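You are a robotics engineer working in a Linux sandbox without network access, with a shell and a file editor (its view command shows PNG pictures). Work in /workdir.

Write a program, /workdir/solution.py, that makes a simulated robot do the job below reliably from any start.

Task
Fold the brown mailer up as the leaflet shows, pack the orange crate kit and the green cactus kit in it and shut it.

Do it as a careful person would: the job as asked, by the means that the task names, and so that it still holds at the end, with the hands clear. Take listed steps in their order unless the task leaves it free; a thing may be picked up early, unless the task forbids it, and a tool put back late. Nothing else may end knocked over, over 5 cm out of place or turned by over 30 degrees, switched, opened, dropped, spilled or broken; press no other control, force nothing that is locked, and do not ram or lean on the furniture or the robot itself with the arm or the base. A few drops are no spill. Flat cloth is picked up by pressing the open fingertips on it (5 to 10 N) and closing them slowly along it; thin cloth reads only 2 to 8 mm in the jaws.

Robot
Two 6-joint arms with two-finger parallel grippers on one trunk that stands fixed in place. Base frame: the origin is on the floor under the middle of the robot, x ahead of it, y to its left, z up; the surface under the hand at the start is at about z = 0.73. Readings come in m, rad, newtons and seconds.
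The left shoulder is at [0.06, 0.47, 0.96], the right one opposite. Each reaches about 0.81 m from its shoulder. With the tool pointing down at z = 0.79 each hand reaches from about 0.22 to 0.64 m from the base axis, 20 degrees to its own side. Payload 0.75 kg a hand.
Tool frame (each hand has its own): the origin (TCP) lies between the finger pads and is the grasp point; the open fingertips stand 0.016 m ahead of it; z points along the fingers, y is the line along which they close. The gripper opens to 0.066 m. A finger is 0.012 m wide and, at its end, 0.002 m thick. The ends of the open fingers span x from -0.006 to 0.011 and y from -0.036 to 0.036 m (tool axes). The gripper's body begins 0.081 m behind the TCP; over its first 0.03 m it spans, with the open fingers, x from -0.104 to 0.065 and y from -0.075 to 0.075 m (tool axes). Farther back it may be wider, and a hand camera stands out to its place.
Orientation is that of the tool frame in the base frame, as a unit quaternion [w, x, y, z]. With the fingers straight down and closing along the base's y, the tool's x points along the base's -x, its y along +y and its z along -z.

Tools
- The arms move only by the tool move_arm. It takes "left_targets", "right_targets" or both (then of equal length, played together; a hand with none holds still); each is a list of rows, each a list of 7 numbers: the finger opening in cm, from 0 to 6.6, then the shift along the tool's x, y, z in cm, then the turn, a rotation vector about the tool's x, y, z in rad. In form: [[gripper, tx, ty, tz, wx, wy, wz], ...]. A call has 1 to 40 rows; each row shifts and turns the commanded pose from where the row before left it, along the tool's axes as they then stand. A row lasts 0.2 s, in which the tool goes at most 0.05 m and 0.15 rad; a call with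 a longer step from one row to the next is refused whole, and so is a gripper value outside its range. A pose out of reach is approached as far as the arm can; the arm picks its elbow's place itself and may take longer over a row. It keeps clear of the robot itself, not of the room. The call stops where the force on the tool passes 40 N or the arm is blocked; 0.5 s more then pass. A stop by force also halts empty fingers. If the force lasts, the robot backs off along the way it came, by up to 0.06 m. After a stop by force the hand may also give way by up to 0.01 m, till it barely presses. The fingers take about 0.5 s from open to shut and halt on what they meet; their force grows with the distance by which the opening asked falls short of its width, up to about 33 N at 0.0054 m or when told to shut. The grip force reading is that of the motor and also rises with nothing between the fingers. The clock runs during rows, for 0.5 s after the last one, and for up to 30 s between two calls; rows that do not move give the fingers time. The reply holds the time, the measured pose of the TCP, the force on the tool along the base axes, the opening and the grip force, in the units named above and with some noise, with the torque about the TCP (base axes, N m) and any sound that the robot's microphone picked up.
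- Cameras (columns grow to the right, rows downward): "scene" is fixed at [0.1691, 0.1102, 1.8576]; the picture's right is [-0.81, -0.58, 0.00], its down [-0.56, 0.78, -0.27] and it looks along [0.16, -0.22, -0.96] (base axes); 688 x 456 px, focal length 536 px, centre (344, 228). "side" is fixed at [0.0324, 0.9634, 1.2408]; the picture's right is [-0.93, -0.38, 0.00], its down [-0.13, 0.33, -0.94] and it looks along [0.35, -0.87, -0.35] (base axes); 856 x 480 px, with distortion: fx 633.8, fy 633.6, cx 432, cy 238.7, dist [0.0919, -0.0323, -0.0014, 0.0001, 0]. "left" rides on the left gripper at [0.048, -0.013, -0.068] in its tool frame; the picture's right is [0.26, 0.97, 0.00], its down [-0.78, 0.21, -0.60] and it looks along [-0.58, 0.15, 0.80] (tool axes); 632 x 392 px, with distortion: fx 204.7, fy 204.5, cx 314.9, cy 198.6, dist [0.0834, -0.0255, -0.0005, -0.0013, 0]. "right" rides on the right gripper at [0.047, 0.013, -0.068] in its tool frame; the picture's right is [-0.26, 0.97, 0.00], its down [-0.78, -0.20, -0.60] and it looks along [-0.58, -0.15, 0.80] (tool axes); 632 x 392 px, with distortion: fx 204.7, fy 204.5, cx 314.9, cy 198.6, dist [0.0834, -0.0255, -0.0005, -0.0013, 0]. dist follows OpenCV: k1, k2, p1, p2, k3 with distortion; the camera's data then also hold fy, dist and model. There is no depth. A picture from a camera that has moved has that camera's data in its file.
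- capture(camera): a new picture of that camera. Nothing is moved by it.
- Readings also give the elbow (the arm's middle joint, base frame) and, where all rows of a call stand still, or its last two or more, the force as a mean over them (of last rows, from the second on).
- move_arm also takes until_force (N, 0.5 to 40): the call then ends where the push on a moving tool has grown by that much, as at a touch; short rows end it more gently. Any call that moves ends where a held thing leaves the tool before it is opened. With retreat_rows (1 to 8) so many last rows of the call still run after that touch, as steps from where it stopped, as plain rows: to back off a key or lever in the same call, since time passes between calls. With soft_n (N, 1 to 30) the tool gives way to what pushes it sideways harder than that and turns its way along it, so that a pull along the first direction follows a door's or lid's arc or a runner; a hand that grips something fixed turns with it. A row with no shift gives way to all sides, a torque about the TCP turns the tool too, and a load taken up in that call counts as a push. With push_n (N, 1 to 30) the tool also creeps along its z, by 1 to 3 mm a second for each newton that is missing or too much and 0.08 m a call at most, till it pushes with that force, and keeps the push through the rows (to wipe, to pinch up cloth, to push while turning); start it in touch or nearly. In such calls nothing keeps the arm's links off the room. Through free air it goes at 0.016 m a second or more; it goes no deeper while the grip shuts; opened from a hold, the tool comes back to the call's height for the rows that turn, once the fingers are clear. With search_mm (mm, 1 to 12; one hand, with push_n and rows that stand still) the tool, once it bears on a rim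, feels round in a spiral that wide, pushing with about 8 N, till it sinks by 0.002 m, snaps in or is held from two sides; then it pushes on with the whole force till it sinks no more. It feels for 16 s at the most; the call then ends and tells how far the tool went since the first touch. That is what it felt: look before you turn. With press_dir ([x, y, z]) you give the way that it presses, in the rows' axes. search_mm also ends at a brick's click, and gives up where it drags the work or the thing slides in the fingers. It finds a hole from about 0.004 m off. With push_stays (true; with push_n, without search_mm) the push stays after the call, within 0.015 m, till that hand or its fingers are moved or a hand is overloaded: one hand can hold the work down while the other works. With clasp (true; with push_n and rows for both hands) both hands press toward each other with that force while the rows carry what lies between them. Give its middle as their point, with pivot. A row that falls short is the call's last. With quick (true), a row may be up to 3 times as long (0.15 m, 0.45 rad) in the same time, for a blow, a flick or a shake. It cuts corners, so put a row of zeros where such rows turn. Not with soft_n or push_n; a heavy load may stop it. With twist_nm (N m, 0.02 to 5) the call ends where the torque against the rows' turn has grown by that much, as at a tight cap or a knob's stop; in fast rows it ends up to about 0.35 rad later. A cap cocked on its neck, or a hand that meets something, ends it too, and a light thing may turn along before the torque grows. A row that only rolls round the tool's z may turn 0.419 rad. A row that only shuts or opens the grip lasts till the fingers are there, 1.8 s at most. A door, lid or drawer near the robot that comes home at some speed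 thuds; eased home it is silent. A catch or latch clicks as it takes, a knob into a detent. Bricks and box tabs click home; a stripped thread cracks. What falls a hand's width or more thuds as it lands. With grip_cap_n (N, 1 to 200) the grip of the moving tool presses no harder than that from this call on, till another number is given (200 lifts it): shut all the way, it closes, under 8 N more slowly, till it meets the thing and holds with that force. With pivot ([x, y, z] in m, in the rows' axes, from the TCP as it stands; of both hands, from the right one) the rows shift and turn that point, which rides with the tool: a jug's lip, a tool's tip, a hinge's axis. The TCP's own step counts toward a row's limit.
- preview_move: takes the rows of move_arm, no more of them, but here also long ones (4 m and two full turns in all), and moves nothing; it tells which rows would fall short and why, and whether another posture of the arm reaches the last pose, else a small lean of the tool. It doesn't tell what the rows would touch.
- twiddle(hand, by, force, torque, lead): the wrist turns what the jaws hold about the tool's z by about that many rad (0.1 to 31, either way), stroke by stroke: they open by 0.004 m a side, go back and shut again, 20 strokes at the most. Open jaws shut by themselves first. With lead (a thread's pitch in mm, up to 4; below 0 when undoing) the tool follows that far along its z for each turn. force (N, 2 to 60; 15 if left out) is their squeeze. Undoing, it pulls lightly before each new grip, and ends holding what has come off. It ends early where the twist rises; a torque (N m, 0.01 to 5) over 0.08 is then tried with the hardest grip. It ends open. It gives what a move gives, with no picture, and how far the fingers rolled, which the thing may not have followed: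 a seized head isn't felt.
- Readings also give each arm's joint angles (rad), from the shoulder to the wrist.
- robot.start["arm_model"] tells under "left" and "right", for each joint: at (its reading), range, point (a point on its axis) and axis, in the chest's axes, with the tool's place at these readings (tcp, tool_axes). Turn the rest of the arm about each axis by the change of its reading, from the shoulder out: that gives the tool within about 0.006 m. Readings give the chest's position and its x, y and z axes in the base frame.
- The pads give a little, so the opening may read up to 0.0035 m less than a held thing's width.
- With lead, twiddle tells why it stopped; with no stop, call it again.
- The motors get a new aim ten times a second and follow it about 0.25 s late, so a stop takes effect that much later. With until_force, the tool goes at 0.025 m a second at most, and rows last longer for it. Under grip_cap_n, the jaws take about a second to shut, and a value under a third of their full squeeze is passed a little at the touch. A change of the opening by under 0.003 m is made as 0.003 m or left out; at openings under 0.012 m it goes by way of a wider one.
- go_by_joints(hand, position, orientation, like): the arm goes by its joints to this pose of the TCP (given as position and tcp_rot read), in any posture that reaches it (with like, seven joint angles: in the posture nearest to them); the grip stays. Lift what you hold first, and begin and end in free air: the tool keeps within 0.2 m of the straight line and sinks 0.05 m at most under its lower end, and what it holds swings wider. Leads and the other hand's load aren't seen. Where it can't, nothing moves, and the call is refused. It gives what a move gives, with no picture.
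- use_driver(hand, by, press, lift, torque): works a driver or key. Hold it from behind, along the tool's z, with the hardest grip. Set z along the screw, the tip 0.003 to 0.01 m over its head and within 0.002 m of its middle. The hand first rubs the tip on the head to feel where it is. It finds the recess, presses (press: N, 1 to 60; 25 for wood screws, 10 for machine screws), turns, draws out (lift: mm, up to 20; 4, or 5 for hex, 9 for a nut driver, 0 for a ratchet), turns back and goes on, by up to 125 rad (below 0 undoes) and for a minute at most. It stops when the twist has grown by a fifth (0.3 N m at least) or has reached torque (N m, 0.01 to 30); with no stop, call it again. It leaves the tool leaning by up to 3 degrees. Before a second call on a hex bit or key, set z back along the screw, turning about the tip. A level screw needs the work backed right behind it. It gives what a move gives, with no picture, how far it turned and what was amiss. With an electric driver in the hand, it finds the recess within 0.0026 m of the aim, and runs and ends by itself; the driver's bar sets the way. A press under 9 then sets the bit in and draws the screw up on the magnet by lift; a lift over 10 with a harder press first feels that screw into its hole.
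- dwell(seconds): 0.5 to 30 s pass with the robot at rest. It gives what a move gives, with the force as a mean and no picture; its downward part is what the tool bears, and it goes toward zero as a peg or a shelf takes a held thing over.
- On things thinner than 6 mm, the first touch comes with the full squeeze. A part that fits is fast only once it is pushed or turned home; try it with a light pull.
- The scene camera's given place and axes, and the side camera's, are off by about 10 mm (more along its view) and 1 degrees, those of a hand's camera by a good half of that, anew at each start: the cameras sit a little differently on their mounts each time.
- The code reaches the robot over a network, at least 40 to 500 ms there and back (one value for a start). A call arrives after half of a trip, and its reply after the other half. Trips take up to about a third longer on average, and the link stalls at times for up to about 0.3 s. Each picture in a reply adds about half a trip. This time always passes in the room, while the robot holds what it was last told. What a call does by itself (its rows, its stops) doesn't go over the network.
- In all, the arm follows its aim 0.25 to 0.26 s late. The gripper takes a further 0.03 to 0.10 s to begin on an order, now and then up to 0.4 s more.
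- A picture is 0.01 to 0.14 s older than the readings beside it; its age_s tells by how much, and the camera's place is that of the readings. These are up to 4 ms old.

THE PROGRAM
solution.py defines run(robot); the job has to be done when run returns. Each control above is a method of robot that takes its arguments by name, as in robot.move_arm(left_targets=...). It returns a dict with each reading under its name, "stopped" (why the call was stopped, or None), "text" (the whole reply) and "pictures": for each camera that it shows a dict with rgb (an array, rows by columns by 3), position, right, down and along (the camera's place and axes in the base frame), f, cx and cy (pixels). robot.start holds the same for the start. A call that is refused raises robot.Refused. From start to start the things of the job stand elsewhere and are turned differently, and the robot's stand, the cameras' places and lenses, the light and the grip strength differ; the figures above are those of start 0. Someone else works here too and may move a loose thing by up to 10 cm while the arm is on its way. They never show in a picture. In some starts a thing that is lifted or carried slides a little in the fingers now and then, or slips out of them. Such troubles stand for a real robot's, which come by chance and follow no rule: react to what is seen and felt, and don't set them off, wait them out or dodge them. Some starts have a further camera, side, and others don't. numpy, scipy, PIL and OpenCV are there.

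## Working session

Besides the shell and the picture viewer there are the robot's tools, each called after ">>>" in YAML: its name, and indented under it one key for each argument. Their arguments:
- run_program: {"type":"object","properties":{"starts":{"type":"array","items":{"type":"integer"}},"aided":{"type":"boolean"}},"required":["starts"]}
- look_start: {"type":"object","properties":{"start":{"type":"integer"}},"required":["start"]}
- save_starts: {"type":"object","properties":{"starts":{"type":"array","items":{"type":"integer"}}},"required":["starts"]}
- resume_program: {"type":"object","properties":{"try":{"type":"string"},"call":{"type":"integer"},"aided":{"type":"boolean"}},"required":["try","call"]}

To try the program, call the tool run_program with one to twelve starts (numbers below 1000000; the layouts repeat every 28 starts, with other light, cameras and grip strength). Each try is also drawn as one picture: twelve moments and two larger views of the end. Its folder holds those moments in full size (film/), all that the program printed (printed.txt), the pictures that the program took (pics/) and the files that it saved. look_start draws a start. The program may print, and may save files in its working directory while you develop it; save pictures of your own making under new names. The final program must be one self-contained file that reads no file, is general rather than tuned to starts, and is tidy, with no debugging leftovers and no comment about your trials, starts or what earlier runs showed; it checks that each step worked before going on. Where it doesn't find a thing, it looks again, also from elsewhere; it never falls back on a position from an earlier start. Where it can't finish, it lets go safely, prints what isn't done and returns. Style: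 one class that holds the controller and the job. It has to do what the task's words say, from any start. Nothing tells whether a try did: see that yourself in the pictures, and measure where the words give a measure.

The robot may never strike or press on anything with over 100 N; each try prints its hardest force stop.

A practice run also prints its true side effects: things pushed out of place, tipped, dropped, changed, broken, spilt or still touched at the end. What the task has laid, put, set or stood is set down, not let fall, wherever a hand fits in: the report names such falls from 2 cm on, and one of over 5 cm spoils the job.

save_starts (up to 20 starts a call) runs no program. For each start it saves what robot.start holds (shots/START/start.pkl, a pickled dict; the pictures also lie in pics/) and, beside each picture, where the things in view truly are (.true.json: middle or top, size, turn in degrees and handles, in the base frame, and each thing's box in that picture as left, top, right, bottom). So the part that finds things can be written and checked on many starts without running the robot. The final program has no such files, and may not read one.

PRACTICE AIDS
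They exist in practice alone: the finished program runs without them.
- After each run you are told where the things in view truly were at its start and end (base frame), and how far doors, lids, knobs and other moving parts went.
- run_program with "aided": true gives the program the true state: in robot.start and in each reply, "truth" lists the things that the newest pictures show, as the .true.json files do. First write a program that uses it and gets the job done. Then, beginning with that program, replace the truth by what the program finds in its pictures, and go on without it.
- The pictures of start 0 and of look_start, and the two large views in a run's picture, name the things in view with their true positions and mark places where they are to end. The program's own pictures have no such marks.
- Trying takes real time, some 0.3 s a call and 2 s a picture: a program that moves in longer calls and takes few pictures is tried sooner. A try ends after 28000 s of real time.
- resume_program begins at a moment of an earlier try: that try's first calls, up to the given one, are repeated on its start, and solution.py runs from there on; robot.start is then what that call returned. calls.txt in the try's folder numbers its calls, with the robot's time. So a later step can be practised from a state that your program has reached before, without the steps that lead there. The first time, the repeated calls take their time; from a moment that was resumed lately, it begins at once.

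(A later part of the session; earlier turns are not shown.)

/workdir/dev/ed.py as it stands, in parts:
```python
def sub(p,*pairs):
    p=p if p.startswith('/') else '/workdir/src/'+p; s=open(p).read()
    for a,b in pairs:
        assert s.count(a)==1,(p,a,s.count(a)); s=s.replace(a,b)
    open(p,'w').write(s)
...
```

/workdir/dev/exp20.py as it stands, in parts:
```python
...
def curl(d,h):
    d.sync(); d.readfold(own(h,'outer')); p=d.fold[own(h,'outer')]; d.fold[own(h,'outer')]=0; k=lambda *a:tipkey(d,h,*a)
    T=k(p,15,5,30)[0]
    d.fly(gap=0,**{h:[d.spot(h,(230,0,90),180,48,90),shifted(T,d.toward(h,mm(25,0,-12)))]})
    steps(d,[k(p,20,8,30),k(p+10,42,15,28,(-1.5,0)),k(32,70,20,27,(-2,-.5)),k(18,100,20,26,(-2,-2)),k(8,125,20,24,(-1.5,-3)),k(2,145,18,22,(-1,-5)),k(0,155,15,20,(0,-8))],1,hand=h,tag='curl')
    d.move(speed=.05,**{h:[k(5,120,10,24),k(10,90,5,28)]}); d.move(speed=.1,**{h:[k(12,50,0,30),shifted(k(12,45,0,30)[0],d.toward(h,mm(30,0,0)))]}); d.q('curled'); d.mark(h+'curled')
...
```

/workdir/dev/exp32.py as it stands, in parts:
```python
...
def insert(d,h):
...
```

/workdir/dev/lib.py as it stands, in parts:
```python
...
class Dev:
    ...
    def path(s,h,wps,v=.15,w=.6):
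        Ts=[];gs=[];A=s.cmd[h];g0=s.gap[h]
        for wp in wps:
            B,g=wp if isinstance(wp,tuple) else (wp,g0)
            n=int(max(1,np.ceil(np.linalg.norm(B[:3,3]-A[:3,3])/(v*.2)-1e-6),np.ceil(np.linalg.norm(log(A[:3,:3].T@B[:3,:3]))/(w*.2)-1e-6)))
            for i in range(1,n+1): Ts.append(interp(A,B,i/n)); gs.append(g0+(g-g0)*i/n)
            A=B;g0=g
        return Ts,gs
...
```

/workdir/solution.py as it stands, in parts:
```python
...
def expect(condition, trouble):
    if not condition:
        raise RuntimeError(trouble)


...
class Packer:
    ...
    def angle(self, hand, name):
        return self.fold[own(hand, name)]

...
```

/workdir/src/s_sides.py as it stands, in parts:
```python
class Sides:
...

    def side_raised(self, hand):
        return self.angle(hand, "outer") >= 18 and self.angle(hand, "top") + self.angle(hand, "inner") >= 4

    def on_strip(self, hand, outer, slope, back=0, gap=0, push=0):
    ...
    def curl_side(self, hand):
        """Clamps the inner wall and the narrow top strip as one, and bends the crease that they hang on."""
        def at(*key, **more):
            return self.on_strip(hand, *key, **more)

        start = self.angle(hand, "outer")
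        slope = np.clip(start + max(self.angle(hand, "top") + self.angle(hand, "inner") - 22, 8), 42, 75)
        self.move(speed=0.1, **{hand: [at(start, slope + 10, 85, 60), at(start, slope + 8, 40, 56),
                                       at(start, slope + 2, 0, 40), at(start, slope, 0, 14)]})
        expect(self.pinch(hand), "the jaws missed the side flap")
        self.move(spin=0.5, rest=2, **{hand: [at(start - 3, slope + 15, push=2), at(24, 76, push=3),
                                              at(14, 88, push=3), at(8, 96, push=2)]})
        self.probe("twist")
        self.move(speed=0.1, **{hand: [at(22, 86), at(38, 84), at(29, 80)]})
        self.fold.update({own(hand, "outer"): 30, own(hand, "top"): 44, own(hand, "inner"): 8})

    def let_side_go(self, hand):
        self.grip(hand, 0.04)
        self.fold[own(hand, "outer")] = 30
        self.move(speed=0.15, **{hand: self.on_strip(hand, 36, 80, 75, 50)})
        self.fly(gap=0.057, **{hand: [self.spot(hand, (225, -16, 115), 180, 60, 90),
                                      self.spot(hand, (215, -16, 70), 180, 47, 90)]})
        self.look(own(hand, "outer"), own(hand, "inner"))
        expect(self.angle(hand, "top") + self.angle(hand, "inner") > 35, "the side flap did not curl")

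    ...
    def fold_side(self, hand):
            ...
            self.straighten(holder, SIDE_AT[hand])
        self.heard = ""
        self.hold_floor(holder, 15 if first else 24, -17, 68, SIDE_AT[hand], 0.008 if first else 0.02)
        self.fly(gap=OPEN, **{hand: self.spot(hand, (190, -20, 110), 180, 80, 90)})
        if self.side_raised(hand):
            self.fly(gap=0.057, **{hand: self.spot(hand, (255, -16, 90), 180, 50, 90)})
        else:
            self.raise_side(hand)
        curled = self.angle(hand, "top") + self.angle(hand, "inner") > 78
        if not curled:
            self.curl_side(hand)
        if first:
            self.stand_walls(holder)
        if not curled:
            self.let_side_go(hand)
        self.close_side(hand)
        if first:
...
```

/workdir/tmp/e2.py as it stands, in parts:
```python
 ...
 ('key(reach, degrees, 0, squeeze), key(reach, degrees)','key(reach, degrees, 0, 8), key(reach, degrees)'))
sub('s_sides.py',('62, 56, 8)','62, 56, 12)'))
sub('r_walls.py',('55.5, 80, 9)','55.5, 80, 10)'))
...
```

```bash
cd /workdir && python3 - <<'E'
import sys; sys.path.insert(0,'dev')
from ed import *
sub('s_sides.py',
('''    def side_raised(self, hand):
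        return self.angle(hand, "outer") >= 18 and self.angle(hand, "top") + self.angle(hand, "inner") >= 4
''','''    def curl(self, hand):
        """How far a side flap's inner wall is bent in against its outer wall."""
        return self.angle(hand, "top") + self.angle(hand, "inner")

    def side_raised(self, hand):
        outer = self.angle(hand, "outer")
        return outer >= 18 and self.curl(hand) >= min(4, 34 - outer)
'''),
('''        start = self.angle(hand, "outer")
        slope = np.clip(start + max(self.angle(hand, "top") + self.angle(hand, "inner") - 22, 8), 42, 75)
''','''        start, curl = self.angle(hand, "outer"), self.curl(hand)
        slope = np.clip(start + max(curl - 22, min(curl + 4, 8)), 42, 75)
'''),
('''expect(self.angle(hand, "top") + self.angle(hand, "inner") > 35,''','''expect(self.curl(hand) > 35,'''),
('''curled = self.angle(hand, "top") + self.angle(hand, "inner") > 78''','''curled = self.curl(hand) > 78'''))
E
python3 dev/build.py && python3 dev/final.py && cp solution.py solution_117.py && rm -rf src_117 && cp -r src src_117 && python3 -m py_compile solution.py && diff solution_115.py solution.py; grep -n "def curl\b\|self\.curl\b" solution.py; awk 'length>120' solution.py | wc -l; dev/DR 8 11 12; ls runs | grep -E "start3(0[89]|[12][0-9])"
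```

```text
1810a1811,1814
>     def curl(self, hand):
>         """How far a side flap's inner wall is bent in against its outer wall."""
>         return self.angle(hand, "top") + self.angle(hand, "inner")
> 
1812c1816,1817
<         return self.angle(hand, "outer") >= 18 and self.angle(hand, "top") + self.angle(hand, "inner") >= 4
---
>         outer = self.angle(hand, "outer")
>         return outer >= 18 and self.curl(hand) >= min(4, 34 - outer)
1825,1826c1830,1831
<         start = self.angle(hand, "outer")
<         slope = np.clip(start + max(self.angle(hand, "top") + self.angle(hand, "inner") - 22, 8), 42, 75)
---
>         start, curl = self.angle(hand, "outer"), self.curl(hand)
>         slope = np.clip(start + max(curl - 22, min(curl + 4, 8)), 42, 75)
1842c1847
<         expect(self.angle(hand, "top") + self.angle(hand, "inner") > 35, "the side flap did not curl")
---
>         expect(self.curl(hand) > 35, "the side flap did not curl")
1960,1961c1965
<         """Moves the box by a finished side wall to a place, and turns it square."""
<         self.clamp_side(hand)
---
>         """Moves the box, by the wall that is in the jaws, to a place and turns it square."""
1967a1972,1988
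>     def straighten(self, hand, place):
>         """Takes a box that has been pushed askew by its front wall, and sets it square in its place again."""
>         def at(back):
>             return self.nip(hand, "front", (35, -102), 112, up=-1, back=back)
> 
>         over = (130, -50, 140), 180, 70, 20
>         self.fly(gap=0.04, **{hand: [self.spot(hand, *over), at(65)]})
>         self.look("front")
>         self.move(speed=0.1, **{hand: [at(50), at(0)]})
>         expect(self.pinch(hand), "the jaws missed the front wall")
>         self.carry(hand, place)
>         self.move(speed=0.1, **{hand: at(65)})
>         self.fly(**{hand: self.spot(hand, *over)})
>         self.stand_by(*HANDS)
>         self.doubt(0.008, 5)
>         self.look("front")
> 
1999c2020,2023
<         holder, first, self.heard = OTHER[hand], not self.latched, ""
---
>         holder, first = OTHER[hand], not self.latched
>         if apart(self.mailer(), WORK)[1] > rad(10) and own(hand, "inner") not in self.flat:
>             self.straighten(holder, SIDE_AT[hand])
>         self.heard = ""
2006c2030
<         curled = self.angle(hand, "top") + self.angle(hand, "inner") > 78
---
>         curled = self.curl(hand) > 78
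2026a2051
>             self.clamp_side(hand)
1811:    def curl(self, hand):
1817:        return outer >= 18 and self.curl(hand) >= min(4, 34 - outer)
1830:        start, curl = self.angle(hand, "outer"), self.curl(hand)
1847:        expect(self.curl(hand) > 35, "the side flap did not curl")
2030:        curled = self.curl(hand) > 78
0
2 hold_floor:1710>hold:1125 r 2 right SING q5=0.23..0.35 
3 hold_floor:1710>hold:1128 r 6 right SING q5=0.16..0.21 
6 hold_floor:1711>square:1173 r 2 right SING q5=0.16..0.16 
9 square:1177>press:1138 r 7 right SING q5=0.16..0.17 
11 slide:25>slide:1147 r 7 right SING q5=0.16..0.34 
29 stand_walls:1877>hold_upright:1841 r 16 r.d405/plate=0 r.rail/plate=0 r.body/plate=0 r.d405/table=-12
30 stand_walls:1877>hold_upright:1844 r 3 r.rail/plate=0 r.d405/table=-57 r.d405/plate=0 r.cam/plate=12 r.body/plate=0
31 stand_walls:1877>hold_upright:1847 r 31 r.rail/plate=0 r.d405/table=-57 r.d405/plate=0 r.body/plate=0
35 stand_walls:1880>hold_upright:1841 r 12 right REACH q3=0.20 right Q2LIM 1.48 right Q5LIM 
36 stand_walls:1880>hold_upright:1844 r 3 right REACH q3=0.20 right Q2LIM 1.54 right Q5LIM r.cam/rw=6
37 stand_walls:1880>hold_upright:1847 r 31 right REACH q3=0.20 right Q2LIM 1.54 right Q5LIM r.cam/rw=6
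== 8: 11 fold the left side wall 160s
== 8: 12 fold the right side wall 108s
```

>>> run_program:
  starts: [308,310,312,313,314,315,318,320,321,322,324,325]

```text
start 308: the program ran to its end; ended at 1171 s after 729 calls; force stops 3, the hardest at 47 N; side effects: none; picture: runs/117_start308/film.png
truly, at the start (base frame, m): brown mailer middle [0.333, -0.262, 0.731], turned -72.0 degrees; orange crate kit middle [0.326, 0.1, 0.738], turned 3.0 degrees; brown mailer inside top [0.337, -0.261, 0.733], turned -72.0 degrees; green cactus kit middle [0.512, -0.007, 0.739], turned -73.0 degrees; brown mailer right outer wall middle [0.37, -0.376, 0.731], turned to -0.0 degrees (shut 90.0, open 0.0); brown mailer right wall top middle [0.381, -0.409, 0.731], turned to 0.0 degrees (shut 90.0, open 0.0); brown mailer right back ear middle [0.45, -0.34, 0.731], turned to 0.0 degrees (shut 90.0, open 0.0); brown mailer right front ear middle [0.285, -0.393, 0.731], turned to -0.0 degrees (shut 90.0, open 0.0); brown mailer back wall middle [0.417, -0.235, 0.731], turned to -0.0 degrees (shut 90.0, open 0.0); brown mailer front wall middle [0.25, -0.289, 0.731], turned to 0.0 degrees (shut 90.0, open 0.0); brown mailer right inner wall middle [0.391, -0.442, 0.731], turned to 0.0 degrees (shut 90.0, open 0.0); plant shelf board middle [0.425, 0.574, 0.734], turned -89.0 degrees; brown mailer right lid wing middle [0.531, -0.304, 0.731], turned to 0.0 degrees (shut 90.0, open 0.0); plant shelf board middle [0.486, 0.574, 0.734], turned -91.0 degrees; brown mailer left outer wall middle [0.297, -0.148, 0.731], turned to -0.0 degrees (shut 90.0, open 0.0); brown mailer lid middle [0.499, -0.208, 0.731], turned to -0.0 degrees (shut 90.0, open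 0.0)
truly, at the end (base frame, m): brown mailer middle [0.367, -0.028, 0.731], turned -93.0 degrees; orange crate kit middle [0.368, -0.063, 0.741], turned -6.0 degrees; brown mailer inside top [0.371, -0.028, 0.733], turned -93.0 degrees; green cactus kit middle [0.374, 0.0, 0.742], turned -3.0 degrees; brown mailer right wall top middle [0.363, -0.113, 0.795], turned to 81.5 degrees (shut 90.0, open 0.0); brown mailer left wall top middle [0.371, 0.057, 0.795], turned to 82.8 degrees (shut 90.0, open 0.0); brown mailer right outer wall middle [0.363, -0.117, 0.763], turned to 89.6 degrees (shut 90.0, open 0.0); brown mailer left outer wall middle [0.371, 0.06, 0.763], turned to 89.6 degrees (shut 90.0, open 0.0); pink-potted cactus middle [0.43, 0.215, 0.753], turned -81.0 degrees; brown mailer right lid wing middle [0.364, -0.105, 0.769], turned to 90.2 degrees (shut 90.0, open 0.0); brown mailer right inner wall middle [0.363, -0.11, 0.765], turned to 97.8 degrees (shut 90.0, open 0.0); brown mailer left lid wing middle [0.371, 0.048, 0.769], turned to 92.0 degrees (shut 90.0, open 0.0); brown mailer left inner wall middle [0.37, 0.053, 0.764], turned to 96.5 degrees (shut 90.0, open 0.0); brown mailer left front ear middle [0.339, 0.058, 0.762], turned to 89.5 degrees (shut 90.0, open 0.0); brown mailer right front ear middle [0.331, -0.112, 0.762], turned to 89.5 degrees (shut 90.0, open 0.0); brown mailer right back ear middle [0.394, -0.115, 0.761], turned to 89.5 degrees (shut 90.0, open 0.0)
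truly, parts that move: brown mailer right outer wall turns from 90 (shut) to 0 (open) degrees: -0 at the start, -0.1 to 90.4 on the way, 89.6 at the end; brown mailer right wall top turns from 90 (shut) to 0 (open) degrees: 0 at the start, -0.7 to 99.2 on the way, 81.5 at the end; brown mailer right back ear turns from 90 (shut) to 0 (open) degrees: 0 at the start, -1.4 to 164.8 on the way, 89.5 at the end; brown mailer right front ear turns from 90 (shut) to 0 (open) degrees: -0 at the start, -72.2 to 167.5 on the way, 89.5 at the end; brown mailer back wall turns from 90 (shut) to 0 (open) degrees: -0 at the start, -0.1 to 135.1 on the way, 91.2 at the end; brown mailer front wall turns from 90 (shut) to 0 (open) degrees: 0 at the start, -0.1 to 159.4 on the way, 89.2 at the end; brown mailer right inner wall turns from 90 (shut) to 0 (open) degrees: 0 at the start, -0.1 to 107.2 on the way, 97.8 at the end; brown mailer right lid wing turns from 90 (shut) to 0 (open) degrees: 0 at the start, -3.6 to 172 on the way, 90.2 at the end
A try to fold the left side wall did not work: stopped in row 2 (right hand): the force on the tool passed its limit at 47 N (the readings are from after the stop); the commanded pose is now the measured one.

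start 310: the program ran to its end; ended at 1349 s after 761 calls; force stops 0; side effects: none; picture: runs/117_start310/film.png
truly, at the start (base frame, m): brown mailer middle [0.281, -0.129, 0.731], turned -99.0 degrees; orange crate kit middle [0.437, 0.089, 0.738], turned -139.0 degrees; brown mailer inside top [0.285, -0.129, 0.733], turned -99.0 degrees; green cactus kit middle [0.575, 0.108, 0.739], turned -94.0 degrees; brown mailer left inner wall middle [0.312, 0.058, 0.731], turned to 0.0 degrees (shut 90.0, open 0.0); brown mailer left wall top middle [0.306, 0.024, 0.731], turned to 0.0 degrees (shut 90.0, open 0.0); pink-potted cactus middle [0.43, 0.315, 0.753], turned -81.0 degrees; brown mailer left back ear middle [0.384, -0.034, 0.731], turned to 0.0 degrees (shut 90.0, open 0.0); brown mailer left outer wall middle [0.3, -0.01, 0.731], turned to -0.0 degrees (shut 90.0, open 0.0); blue-potted cactus middle [0.49, 0.315, 0.745], turned -63.0 degrees; brown mailer right lid wing middle [0.438, -0.256, 0.731], turned to 0.0 degrees (shut 90.0, open 0.0); brown mailer right back ear middle [0.349, -0.251, 0.731], turned to 0.0 degrees (shut 90.0, open 0.0); brown mailer left lid wing middle [0.47, -0.058, 0.731], turned to 0.0 degrees (shut 90.0, open 0.0); red-potted cactus middle [0.43, 0.375, 0.745], turned -90.0 degrees; brown mailer lid middle [0.453, -0.157, 0.731], turned to -0.0 degrees (shut 90.0, open 0.0); brown mailer left front ear middle [0.213, -0.006, 0.731], turned to -0.0 degrees (shut 90.0, open 0.0)
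truly, at the end (base frame, m): brown mailer middle [0.37, -0.012, 0.731], turned -90.0 degrees; orange crate kit middle [0.376, -0.044, 0.741], turned 1.0 degrees; brown mailer inside top [0.374, -0.012, 0.733], turned -90.0 degrees; green cactus kit middle [0.378, 0.017, 0.742], turned 180.0 degrees; brown mailer right wall top middle [0.37, -0.097, 0.795], turned to 82.0 degrees (shut 90.0, open 0.0); brown mailer left wall top middle [0.371, 0.073, 0.795], turned to 81.5 degrees (shut 90.0, open 0.0); brown mailer right outer wall middle [0.37, -0.101, 0.763], turned to 89.6 degrees (shut 90.0, open 0.0); brown mailer left outer wall middle [0.371, 0.076, 0.763], turned to 89.6 degrees (shut 90.0, open 0.0); brown mailer right lid wing middle [0.371, -0.089, 0.769], turned to 91.3 degrees (shut 90.0, open 0.0); brown mailer right inner wall middle [0.37, -0.094, 0.764], turned to 97.3 degrees (shut 90.0, open 0.0); brown mailer left lid wing middle [0.371, 0.064, 0.769], turned to 92.2 degrees (shut 90.0, open 0.0); brown mailer left inner wall middle [0.371, 0.069, 0.765], turned to 97.8 degrees (shut 90.0, open 0.0); brown mailer left front ear middle [0.339, 0.073, 0.762], turned to 89.5 degrees (shut 90.0, open 0.0); brown mailer right front ear middle [0.338, -0.097, 0.762], turned to 89.5 degrees (shut 90.0, open 0.0); brown mailer right back ear middle [0.401, -0.098, 0.761], turned to 89.5 degrees (shut 90.0, open 0.0); brown mailer left back ear middle [0.401, 0.073, 0.761], turned to 89.5 degrees (shut 90.0, open 0.0)
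truly, parts that move: brown mailer left inner wall turns from 90 (shut) to 0 (open) degrees: 0 at the start, -0.1 to 109.5 on the way, 97.8 at the end; brown mailer left wall top turns from 90 (shut) to 0 (open) degrees: 0 at the start, -0.4 to 98.3 on the way, 81.5 at the end; brown mailer left back ear turns from 90 (shut) to 0 (open) degrees: 0 at the start, -0.7 to 164 on the way, 89.5 at the end; brown mailer left outer wall turns from 90 (shut) to 0 (open) degrees: -0 at the start, -0.1 to 90.4 on the way, 89.6 at the end; brown mailer right lid wing turns from 90 (shut) to 0 (open) degrees: 0 at the start, -2.7 to 172 on the way, 91.3 at the end; brown mailer right back ear turns from 90 (shut) to 0 (open) degrees: 0 at the start, -0.7 to 166 on the way, 89.5 at the end; brown mailer left lid wing turns from 90 (shut) to 0 (open) degrees: 0 at the start, -3.8 to 172 on the way, 92.2 at the end; brown mailer lid turns from 90 (shut) to 0 (open) degrees: -0 at the start, -16.4 to 91.2 on the way, 91.2 at the end
A try to fold the left side wall did not work: the walls do not stand upright.

start 312: the program ran to its end; ended at 1079 s after 648 calls; force stops 0; side effects: none; picture: runs/117_start312/film.png
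truly, at the start (base frame, m): brown mailer middle [0.3, -0.251, 0.731], turned -121.0 degrees; orange crate kit middle [0.47, 0.141, 0.738], turned -37.0 degrees; brown mailer inside top [0.304, -0.253, 0.733], turned -121.0 degrees; green cactus kit middle [0.46, 0.008, 0.739], turned 84.0 degrees; brown mailer back wall middle [0.376, -0.295, 0.731], turned to -0.0 degrees (shut 90.0, open 0.0); brown mailer lid middle [0.45, -0.339, 0.731], turned to -0.0 degrees (shut 90.0, open 0.0); brown mailer left back ear middle [0.431, -0.2, 0.731], turned to 0.0 degrees (shut 90.0, open 0.0); brown mailer left inner wall middle [0.397, -0.088, 0.731], turned to 0.0 degrees (shut 90.0, open 0.0); brown mailer left lid wing middle [0.502, -0.253, 0.731], turned to 0.0 degrees (shut 90.0, open 0.0); brown mailer right back ear middle [0.319, -0.389, 0.731], turned to 0.0 degrees (shut 90.0, open 0.0); brown mailer left outer wall middle [0.361, -0.147, 0.731], turned to -0.0 degrees (shut 90.0, open 0.0); brown mailer left wall top middle [0.379, -0.117, 0.731], turned to 0.0 degrees (shut 90.0, open 0.0); brown mailer right lid wing middle [0.4, -0.426, 0.731], turned to 0.0 degrees (shut 90.0, open 0.0); brown mailer left front ear middle [0.282, -0.112, 0.731], turned to -0.0 degrees (shut 90.0, open 0.0); brown mailer right outer wall middle [0.239, -0.354, 0.731], turned to -0.0 degrees (shut 90.0, open 0.0); brown mailer front wall middle [0.225, -0.206, 0.731], turned to 0.0 degrees (shut 90.0, open 0.0)
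truly, at the end (base frame, m): brown mailer middle [0.374, -0.02, 0.731], turned -93.0 degrees; orange crate kit middle [0.377, -0.052, 0.741], turned 177.0 degrees; brown mailer inside top [0.378, -0.02, 0.733], turned -93.0 degrees; green cactus kit middle [0.383, 0.008, 0.742], turned 177.0 degrees; brown mailer right wall top middle [0.37, -0.105, 0.795], turned to 81.8 degrees (shut 90.0, open 0.0); brown mailer left wall top middle [0.378, 0.065, 0.795], turned to 82.1 degrees (shut 90.0, open 0.0); brown mailer right outer wall middle [0.37, -0.109, 0.763], turned to 89.6 degrees (shut 90.0, open 0.0); pink-potted cactus middle [0.43, 0.215, 0.753], turned -81.0 degrees; brown mailer right lid wing middle [0.371, -0.096, 0.769], turned to 91.9 degrees (shut 90.0, open 0.0); brown mailer right inner wall middle [0.37, -0.102, 0.764], turned to 97.5 degrees (shut 90.0, open 0.0); brown mailer right back ear middle [0.401, -0.107, 0.761], turned to 89.5 degrees (shut 90.0, open 0.0); brown mailer left outer wall middle [0.378, 0.068, 0.763], turned to 89.6 degrees (shut 90.0, open 0.0); brown mailer right front ear middle [0.338, -0.104, 0.762], turned to 89.5 degrees (shut 90.0, open 0.0); brown mailer left inner wall middle [0.378, 0.061, 0.764], turned to 97.1 degrees (shut 90.0, open 0.0); brown mailer left lid wing middle [0.378, 0.055, 0.769], turned to 93.2 degrees (shut 90.0, open 0.0); brown mailer left front ear middle [0.346, 0.066, 0.762], turned to 89.5 degrees (shut 90.0, open 0.0)
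truly, parts that move: brown mailer back wall turns from 90 (shut) to 0 (open) degrees: -0 at the start, -0 to 134.4 on the way, 91.2 at the end; brown mailer lid turns from 90 (shut) to 0 (open) degrees: -0 at the start, -16.5 to 91.2 on the way, 91.2 at the end; brown mailer left back ear turns from 90 (shut) to 0 (open) degrees: 0 at the start, -1.4 to 161.1 on the way, 89.5 at the end; brown mailer left inner wall turns from 90 (shut) to 0 (open) degrees: 0 at the start, -0.2 to 104.1 on the way, 97.1 at the end; brown mailer left lid wing turns from 90 (shut) to 0 (open) degrees: 0 at the start, -0.7 to 172 on the way, 93.2 at the end; brown mailer right back ear turns from 90 (shut) to 0 (open) degrees: 0 at the start, -0.5 to 164.2 on the way, 89.5 at the end; brown mailer left outer wall turns from 90 (shut) to 0 (open) degrees: -0 at the start, -0.1 to 90.4 on the way, 89.6 at the end; brown mailer left wall top turns from 90 (shut) to 0 (open) degrees: 0 at the start, -0.1 to 98 on the way, 82.1 at the end
A try to lift the front wall did not work: its check failed.

start 313: the program ran to its end; ended at 997 s after 655 calls; force stops 2, the hardest at 40 N; side effects: none; picture: runs/117_start313/film.png
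truly, at the start (base frame, m): brown mailer middle [0.316, -0.049, 0.731], turned -127.0 degrees; orange crate kit middle [0.605, 0.172, 0.738], turned -48.0 degrees; brown mailer inside top [0.319, -0.051, 0.733], turned -127.0 degrees; green cactus kit middle [0.594, 0.057, 0.739], turned -159.0 degrees; brown mailer back wall middle [0.386, -0.102, 0.731], turned to -0.0 degrees (shut 90.0, open 0.0); brown mailer right back ear middle [0.319, -0.189, 0.731], turned to 0.0 degrees (shut 90.0, open 0.0); brown mailer right outer wall middle [0.243, -0.145, 0.731], turned to -0.0 degrees (shut 90.0, open 0.0); pink-potted cactus middle [0.43, 0.315, 0.753], turned -81.0 degrees; brown mailer lid middle [0.455, -0.154, 0.731], turned to -0.0 degrees (shut 90.0, open 0.0); brown mailer right wall top middle [0.222, -0.173, 0.731], turned to 0.0 degrees (shut 90.0, open 0.0); brown mailer right lid wing middle [0.395, -0.234, 0.731], turned to 0.0 degrees (shut 90.0, open 0.0); brown mailer left front ear middle [0.313, 0.091, 0.731], turned to -0.0 degrees (shut 90.0, open 0.0); brown mailer left inner wall middle [0.429, 0.102, 0.731], turned to 0.0 degrees (shut 90.0, open 0.0); brown mailer front wall middle [0.246, 0.004, 0.731], turned to 0.0 degrees (shut 90.0, open 0.0); brown mailer right inner wall middle [0.202, -0.2, 0.731], turned to 0.0 degrees (shut 90.0, open 0.0); blue-potted cactus middle [0.49, 0.315, 0.745], turned -63.0 degrees
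truly, at the end (base frame, m): brown mailer middle [0.369, -0.015, 0.731], turned -91.0 degrees; orange crate kit middle [0.374, -0.046, 0.741], turned -1.0 degrees; brown mailer inside top [0.373, -0.015, 0.733], turned -91.0 degrees; green cactus kit middle [0.377, 0.015, 0.742], turned -2.0 degrees; brown mailer left wall top middle [0.37, 0.071, 0.795], turned to 82.4 degrees (shut 90.0, open 0.0); brown mailer right wall top middle [0.368, -0.1, 0.795], turned to 80.7 degrees (shut 90.0, open 0.0); brown mailer left outer wall middle [0.37, 0.074, 0.763], turned to 89.6 degrees (shut 90.0, open 0.0); brown mailer right outer wall middle [0.368, -0.103, 0.763], turned to 89.6 degrees (shut 90.0, open 0.0); brown mailer left lid wing middle [0.371, 0.062, 0.769], turned to 90.5 degrees (shut 90.0, open 0.0); brown mailer left inner wall middle [0.37, 0.067, 0.764], turned to 96.9 degrees (shut 90.0, open 0.0); brown mailer right lid wing middle [0.369, -0.092, 0.769], turned to 90.2 degrees (shut 90.0, open 0.0); brown mailer right inner wall middle [0.368, -0.096, 0.765], turned to 98.5 degrees (shut 90.0, open 0.0); brown mailer left front ear middle [0.339, 0.071, 0.762], turned to 89.5 degrees (shut 90.0, open 0.0); brown mailer right front ear middle [0.336, -0.099, 0.762], turned to 89.5 degrees (shut 90.0, open 0.0); brown mailer left back ear middle [0.401, 0.07, 0.761], turned to 89.5 degrees (shut 90.0, open 0.0); brown mailer right back ear middle [0.399, -0.1, 0.761], turned to 89.5 degrees (shut 90.0, open 0.0)
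truly, parts that move: brown mailer back wall turns from 90 (shut) to 0 (open) degrees: -0 at the start, -0.1 to 137.5 on the way, 91.2 at the end; brown mailer right back ear turns from 90 (shut) to 0 (open) degrees: 0 at the start, -5.4 to 164.4 on the way, 89.5 at the end; brown mailer right outer wall turns from 90 (shut) to 0 (open) degrees: -0 at the start, -0 to 90.4 on the way, 89.6 at the end; brown mailer lid turns from 90 (shut) to 0 (open) degrees: -0 at the start, -16.5 to 91.2 on the way, 91.2 at the end; brown mailer right wall top turns from 90 (shut) to 0 (open) degrees: 0 at the start, -1.6 to 98.8 on the way, 80.7 at the end; brown mailer right lid wing turns from 90 (shut) to 0 (open) degrees: 0 at the start, -2.8 to 172 on the way, 90.2 at the end; brown mailer left front ear turns from 90 (shut) to 0 (open) degrees: -0 at the start, -75.9 to 170.8 on the way, 89.5 at the end; brown mailer left inner wall turns from 90 (shut) to 0 (open) degrees: 0 at the start, -49.6 to 103.2 on the way, 96.9 at the end
A try to lift the front wall did not work: its check failed.

start 314: the program ran to its end; ended at 1542 s after 919 calls; force stops 2, the hardest at 43 N; side effects: mailer flap is still touched; picture: runs/117_start314/film.png
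truly, at the start (base frame, m): brown mailer middle [0.299, 0.006, 0.731], turned -82.0 degrees; orange crate kit middle [0.54, 0.188, 0.738], turned 99.0 degrees; brown mailer inside top [0.303, 0.007, 0.733], turned -82.0 degrees; green cactus kit middle [0.645, 0.242, 0.739], turned -36.0 degrees; pink-potted cactus middle [0.48, 0.365, 0.753], turned -81.0 degrees; red-potted cactus middle [0.48, 0.425, 0.745], turned -90.0 degrees; blue-potted cactus middle [0.54, 0.365, 0.745], turned -63.0 degrees; yellow-potted cactus middle [0.54, 0.425, 0.747], turned -72.0 degrees; brown mailer left inner wall middle [0.271, 0.194, 0.731], turned to 0.0 degrees (shut 90.0, open 0.0); brown mailer back wall middle [0.386, 0.02, 0.731], turned to -0.0 degrees (shut 90.0, open 0.0); brown mailer right back ear middle [0.401, -0.089, 0.731], turned to 0.0 degrees (shut 90.0, open 0.0); brown mailer right outer wall middle [0.317, -0.112, 0.731], turned to -0.0 degrees (shut 90.0, open 0.0); brown mailer left wall top middle [0.276, 0.16, 0.731], turned to 0.0 degrees (shut 90.0, open 0.0); brown mailer left back ear middle [0.369, 0.128, 0.731], turned to 0.0 degrees (shut 90.0, open 0.0); white-potted cactus middle [0.6, 0.365, 0.749], turned -45.0 degrees; brown mailer left lid wing middle [0.457, 0.131, 0.731], turned to 0.0 degrees (shut 90.0, open 0.0)
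truly, at the end (base frame, m): brown mailer middle [0.307, -0.136, 0.764], turned -153.0 degrees; orange crate kit middle [0.288, -0.164, 0.765], turned 117.0 degrees; brown mailer inside top [0.309, -0.14, 0.763], turned -153.0 degrees; green cactus kit middle [0.353, -0.135, 0.762], turned -63.0 degrees; brown mailer tuck flap middle [0.362, -0.243, 0.896], turned to 74.5 degrees (shut 90.0, open 0.0); brown mailer lid middle [0.358, -0.235, 0.829], turned to 4.6 degrees (shut 90.0, open 0.0); brown mailer left lid wing middle [0.417, -0.183, 0.842], turned to 91.3 degrees (shut 90.0, open 0.0); brown mailer right lid wing middle [0.275, -0.257, 0.841], turned to 71.8 degrees (shut 90.0, open 0.0); brown mailer right wall top middle [0.248, -0.208, 0.815], turned to 93.8 degrees (shut 90.0, open 0.0); brown mailer left wall top middle [0.4, -0.13, 0.816], turned to 79.3 degrees (shut 90.0, open 0.0); brown mailer back wall middle [0.337, -0.193, 0.757], turned to 89.7 degrees (shut 90.0, open 0.0); brown mailer front wall middle [0.294, -0.111, 0.822], turned to 89.7 degrees (shut 90.0, open 0.0); brown mailer right inner wall middle [0.243, -0.19, 0.79], turned to 85.6 degrees (shut 90.0, open 0.0); brown mailer left inner wall middle [0.388, -0.116, 0.791], turned to 99.9 degrees (shut 90.0, open 0.0); brown mailer right back ear middle [0.251, -0.214, 0.77], turned to 89.5 degrees (shut 90.0, open 0.0); brown mailer right outer wall middle [0.237, -0.193, 0.79], turned to 89.6 degrees (shut 90.0, open 0.0)
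truly, parts that move: brown mailer left inner wall turns from 90 (shut) to 0 (open) degrees: 0 at the start, -0.6 to 109.4 on the way, 99.9 at the end; brown mailer back wall turns from 90 (shut) to 0 (open) degrees: -0 at the start, -0.3 to 140.7 on the way, 89.7 at the end; brown mailer right back ear turns from 90 (shut) to 0 (open) degrees: 0 at the start, -11.9 to 158.9 on the way, 89.5 at the end; brown mailer right outer wall turns from 90 (shut) to 0 (open) degrees: -0 at the start, -0.1 to 90.4 on the way, 89.6 at the end; brown mailer left wall top turns from 90 (shut) to 0 (open) degrees: 0 at the start, -0.6 to 91 on the way, 79.3 at the end; brown mailer left back ear turns from 90 (shut) to 0 (open) degrees: 0 at the start, -11.9 to 163.1 on the way, 89.5 at the end; brown mailer left lid wing turns from 90 (shut) to 0 (open) degrees: 0 at the start, -0.6 to 171.7 on the way, 91.3 at the end; brown mailer left outer wall turns from 90 (shut) to 0 (open) degrees: -0 at the start, -0 to 90.4 on the way, 89.7 at the end
A try to lift the lid did not work: the mailer is not to be seen.
A try to lift the lid did not work: the mailer is not to be seen.
A try to lift the lid did not work: the mailer is not to be seen.
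A try to lift the front wall did not work: its check failed.
A try to fold the left ears did not work: its check failed.
A try to fold the right side wall did not work: stopped in row 3 (right hand): the force on the tool passed its limit at 43 N (the readings are from after the stop); the commanded pose is now the measured one.
A try to fold the right side wall did not work: the side wall does not close.
A try to shut the lid did not work: the lid does not swing down.
A try to shut the lid did not work: the lid does not swing down.
A try to shut the lid did not work: the mailer is not to be seen.
A try to shut the lid did not work: the mailer is not to be seen.
A try to shut the lid did not work: the mailer is not to be seen.
A try to shut the lid did not work: the mailer is not to be seen.
Stopped, could not shut the lid: the mailer is not to be seen. Not done: shut the lid

start 315: the program ran to its end; ended at 953 s after 650 calls; force stops 3, the hardest at 40 N; side effects: none; picture: runs/117_start315/film.png
truly, at the start (base frame, m): brown mailer middle [0.302, -0.139, 0.731], turned -97.0 degrees; orange crate kit middle [0.367, 0.167, 0.738], turned -19.0 degrees; brown mailer inside top [0.306, -0.14, 0.733], turned -97.0 degrees; green cactus kit middle [0.649, 0.199, 0.739], turned -144.0 degrees; plant shelf board middle [0.425, 0.674, 0.734], turned -89.0 degrees; plant shelf board middle [0.486, 0.674, 0.734], turned -91.0 degrees; plant shelf board middle [0.547, 0.674, 0.734], turned -90.0 degrees; stepped side panel middle [0.648, 0.645, 0.802], turned -90.0 degrees; brown mailer back wall middle [0.389, -0.15, 0.731], turned to -0.0 degrees (shut 90.0, open 0.0); brown mailer right outer wall middle [0.287, -0.258, 0.731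], turned to -0.0 degrees (shut 90.0, open 0.0); brown mailer front wall middle [0.215, -0.128, 0.731], turned to 0.0 degrees (shut 90.0, open 0.0); brown mailer right back ear middle [0.374, -0.259, 0.731], turned to 0.0 degrees (shut 90.0, open 0.0); bare slate base middle [0.487, 0.5, 0.738], turned -90.0 degrees; brown mailer right front ear middle [0.202, -0.238, 0.731], turned to -0.0 degrees (shut 90.0, open 0.0); brown mailer right wall top middle [0.282, -0.293, 0.731], turned to 0.0 degrees (shut 90.0, open 0.0); brown mailer left outer wall middle [0.317, -0.02, 0.731], turned to -0.0 degrees (shut 90.0, open 0.0)
truly, at the end (base frame, m): brown mailer middle [0.37, -0.019, 0.731], turned -91.0 degrees; orange crate kit middle [0.377, -0.05, 0.741], turned 0.0 degrees; brown mailer inside top [0.374, -0.02, 0.733], turned -91.0 degrees; green cactus kit middle [0.376, 0.01, 0.742], turned -2.0 degrees; brown mailer right wall top middle [0.369, -0.105, 0.795], turned to 81.0 degrees (shut 90.0, open 0.0); brown mailer left wall top middle [0.371, 0.066, 0.795], turned to 80.4 degrees (shut 90.0, open 0.0); brown mailer right outer wall middle [0.369, -0.108, 0.763], turned to 89.6 degrees (shut 90.0, open 0.0); brown mailer left outer wall middle [0.371, 0.069, 0.763], turned to 89.6 degrees (shut 90.0, open 0.0); brown mailer right lid wing middle [0.37, -0.096, 0.769], turned to 90.1 degrees (shut 90.0, open 0.0); brown mailer right inner wall middle [0.369, -0.101, 0.765], turned to 98.3 degrees (shut 90.0, open 0.0); brown mailer left lid wing middle [0.371, 0.057, 0.769], turned to 92.2 degrees (shut 90.0, open 0.0); brown mailer left inner wall middle [0.371, 0.062, 0.765], turned to 98.8 degrees (shut 90.0, open 0.0); brown mailer right back ear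 middle [0.4, -0.105, 0.761], turned to 89.5 degrees (shut 90.0, open 0.0); brown mailer right front ear middle [0.337, -0.104, 0.762], turned to 89.5 degrees (shut 90.0, open 0.0); brown mailer left front ear middle [0.339, 0.066, 0.762], turned to 89.5 degrees (shut 90.0, open 0.0); brown mailer left back ear middle [0.401, 0.065, 0.761], turned to 89.5 degrees (shut 90.0, open 0.0)
truly, parts that move: brown mailer back wall turns from 90 (shut) to 0 (open) degrees: -0 at the start, -0.1 to 134.7 on the way, 91.2 at the end; brown mailer right outer wall turns from 90 (shut) to 0 (open) degrees: -0 at the start, -0.1 to 90.4 on the way, 89.6 at the end; brown mailer front wall turns from 90 (shut) to 0 (open) degrees: 0 at the start, 0 to 161.3 on the way, 89.2 at the end; brown mailer right back ear turns from 90 (shut) to 0 (open) degrees: 0 at the start, -0.8 to 161.8 on the way, 89.5 at the end; brown mailer right front ear turns from 90 (shut) to 0 (open) degrees: -0 at the start, -78.4 to 162.2 on the way, 89.5 at the end; brown mailer right wall top turns from 90 (shut) to 0 (open) degrees: 0 at the start, -0.5 to 99.4 on the way, 81 at the end; brown mailer left outer wall turns from 90 (shut) to 0 (open) degrees: -0 at the start, -0.1 to 90.4 on the way, 89.6 at the end; brown mailer right inner wall turns from 90 (shut) to 0 (open) degrees: 0 at the start, -0.1 to 108.2 on the way, 98.3 at the end
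A try to move the kits aside did not work: the orange kit slipped out.
A try to lift the front wall did not work: its check failed.

start 318: the program ran to its end; ended at 194 s after 123 calls; force stops 0; side effects: none; picture: runs/117_start318/film.png
truly, at the start (base frame, m): brown mailer middle [0.407, 0.025, 0.731], turned 167.0 degrees; orange crate kit middle [0.638, 0.202, 0.738], turned -45.0 degrees; brown mailer inside top [0.406, 0.022, 0.733], turned 167.0 degrees; green cactus kit middle [0.456, 0.216, 0.739], turned 117.0 degrees; brown mailer lid middle [0.369, -0.145, 0.731], turned to -0.0 degrees (shut 90.0, open 0.0); brown mailer back wall middle [0.388, -0.061, 0.731], turned to -0.0 degrees (shut 90.0, open 0.0); brown mailer right lid wing middle [0.271, -0.123, 0.731], turned to 0.0 degrees (shut 90.0, open 0.0); brown mailer right front ear middle [0.318, 0.134, 0.731], turned to -0.0 degrees (shut 90.0, open 0.0); brown mailer right back ear middle [0.281, -0.035, 0.731], turned to 0.0 degrees (shut 90.0, open 0.0); brown mailer tuck flap middle [0.351, -0.225, 0.731], turned to -0.0 degrees (shut 90.0, open 0.0); pink-potted cactus middle [0.48, 0.315, 0.753], turned -81.0 degrees; brown mailer front wall middle [0.426, 0.111, 0.731], turned to 0.0 degrees (shut 90.0, open 0.0); brown mailer left lid wing middle [0.467, -0.167, 0.731], turned to 0.0 degrees (shut 90.0, open 0.0); brown mailer left back ear middle [0.495, -0.083, 0.731], turned to 0.0 degrees (shut 90.0, open 0.0); brown mailer right outer wall middle [0.29, 0.052, 0.731], turned to -0.0 degrees (shut 90.0, open 0.0); red-potted cactus middle [0.48, 0.375, 0.745], turned -90.0 degrees
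truly, at the end (base frame, m): brown mailer middle [0.407, 0.025, 0.731], turned 167.0 degrees; orange crate kit middle [0.638, 0.202, 0.738], turned -45.0 degrees; brown mailer inside top [0.406, 0.022, 0.733], turned 167.0 degrees; green cactus kit middle [0.456, 0.216, 0.739], turned 117.0 degrees; brown mailer tuck flap middle [0.351, -0.225, 0.731], turned to -0.0 degrees (shut 90.0, open 0.0); brown mailer right front ear middle [0.318, 0.134, 0.731], turned to -0.0 degrees (shut 90.0, open 0.0); brown mailer lid middle [0.369, -0.145, 0.731], turned to -0.0 degrees (shut 90.0, open 0.0); brown mailer front wall middle [0.426, 0.111, 0.731], turned to 0.0 degrees (shut 90.0, open 0.0); brown mailer right outer wall middle [0.29, 0.052, 0.731], turned to -0.0 degrees (shut 90.0, open 0.0); brown mailer right wall top middle [0.256, 0.059, 0.731], turned to -0.0 degrees (shut 90.0, open 0.0); brown mailer right lid wing middle [0.271, -0.123, 0.731], turned to 0.0 degrees (shut 90.0, open 0.0); brown mailer right inner wall middle [0.222, 0.067, 0.731], turned to -0.0 degrees (shut 90.0, open 0.0); brown mailer left lid wing middle [0.467, -0.167, 0.731], turned to 0.0 degrees (shut 90.0, open 0.0); brown mailer back wall middle [0.388, -0.061, 0.731], turned to -0.0 degrees (shut 90.0, open 0.0); brown mailer right back ear middle [0.281, -0.035, 0.731], turned to 0.0 degrees (shut 90.0, open 0.0); pink-potted cactus middle [0.48, 0.315, 0.753], turned -81.0 degrees
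truly, parts that move: brown mailer lid turns from 90 (shut) to 0 (open) degrees: -0 at the start, -0 to -0 on the way, -0 at the end; brown mailer back wall turns from 90 (shut) to 0 (open) degrees: -0 at the start, -0 to -0 on the way, -0 at the end; brown mailer right lid wing turns from 90 (shut) to 0 (open) degrees: 0 at the start, 0 to 0 on the way, 0 at the end; brown mailer right front ear turns from 90 (shut) to 0 (open) degrees: -0 at the start, -0 to -0 on the way, -0 at the end; brown mailer right back ear turns from 90 (shut) to 0 (open) degrees: 0 at the start, 0 to 0 on the way, 0 at the end; brown mailer tuck flap turns from 90 (shut) to 0 (open) degrees: -0 at the start, -0 to -0 on the way, -0 at the end; brown mailer front wall turns from 90 (shut) to 0 (open) degrees: 0 at the start, 0 to 0 on the way, 0 at the end; brown mailer left lid wing turns from 90 (shut) to 0 (open) degrees: 0 at the start, 0 to 0 on the way, 0 at the end
A try to calibrate the arms did not work: its check failed.
A try to calibrate the arms did not work: its check failed.
A try to calibrate the arms did not work: its check failed.
A try to calibrate the arms did not work: its check failed.
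A try to calibrate the arms did not work: its check failed.
A try to calibrate the arms did not work: its check failed.
Stopped, could not calibrate the arms: its check failed. Not done: calibrate the arms; move the kits aside; lay the blank square; calibrate the arms; lift the lid; lift the front wall; fold the back wall; fold the front wall; fold the right ears; fold the left ears; fold the left side wall; fold the right side wall; pack the orange kit; pack the green kit; fold the left wing; bend the tuck flap; fold the right wing; shut the lid

start 320: the program ran to its end; ended at 1273 s after 720 calls; force stops 0; side effects: none; picture: runs/117_start320/film.png
truly, at the start (base frame, m): brown mailer middle [0.329, -0.184, 0.731], turned -94.0 degrees; orange crate kit middle [0.557, 0.004, 0.738], turned -79.0 degrees; brown mailer inside top [0.333, -0.185, 0.733], turned -94.0 degrees; green cactus kit middle [0.549, 0.121, 0.739], turned -7.0 degrees; brown mailer left inner wall middle [0.343, 0.004, 0.731], turned to 0.0 degrees (shut 90.0, open 0.0); brown mailer left wall top middle [0.34, -0.03, 0.731], turned to 0.0 degrees (shut 90.0, open 0.0); brown mailer left outer wall middle [0.338, -0.065, 0.731], turned to -0.0 degrees (shut 90.0, open 0.0); brown mailer right back ear middle [0.407, -0.301, 0.731], turned to 0.0 degrees (shut 90.0, open 0.0); brown mailer right lid wing middle [0.495, -0.298, 0.731], turned to 0.0 degrees (shut 90.0, open 0.0); brown mailer left front ear middle [0.25, -0.068, 0.731], turned to -0.0 degrees (shut 90.0, open 0.0); brown mailer right outer wall middle [0.32, -0.304, 0.731], turned to -0.0 degrees (shut 90.0, open 0.0); brown mailer right wall top middle [0.317, -0.339, 0.731], turned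 to 0.0 degrees (shut 90.0, open 0.0); brown mailer left back ear middle [0.423, -0.081, 0.731], turned to 0.0 degrees (shut 90.0, open 0.0); brown mailer right inner wall middle [0.314, -0.373, 0.731], turned to 0.0 degrees (shut 90.0, open 0.0); pink-potted cactus middle [0.53, 0.215, 0.753], turned -81.0 degrees; brown mailer back wall middle [0.416, -0.191, 0.731], turned to -0.0 degrees (shut 90.0, open 0.0)
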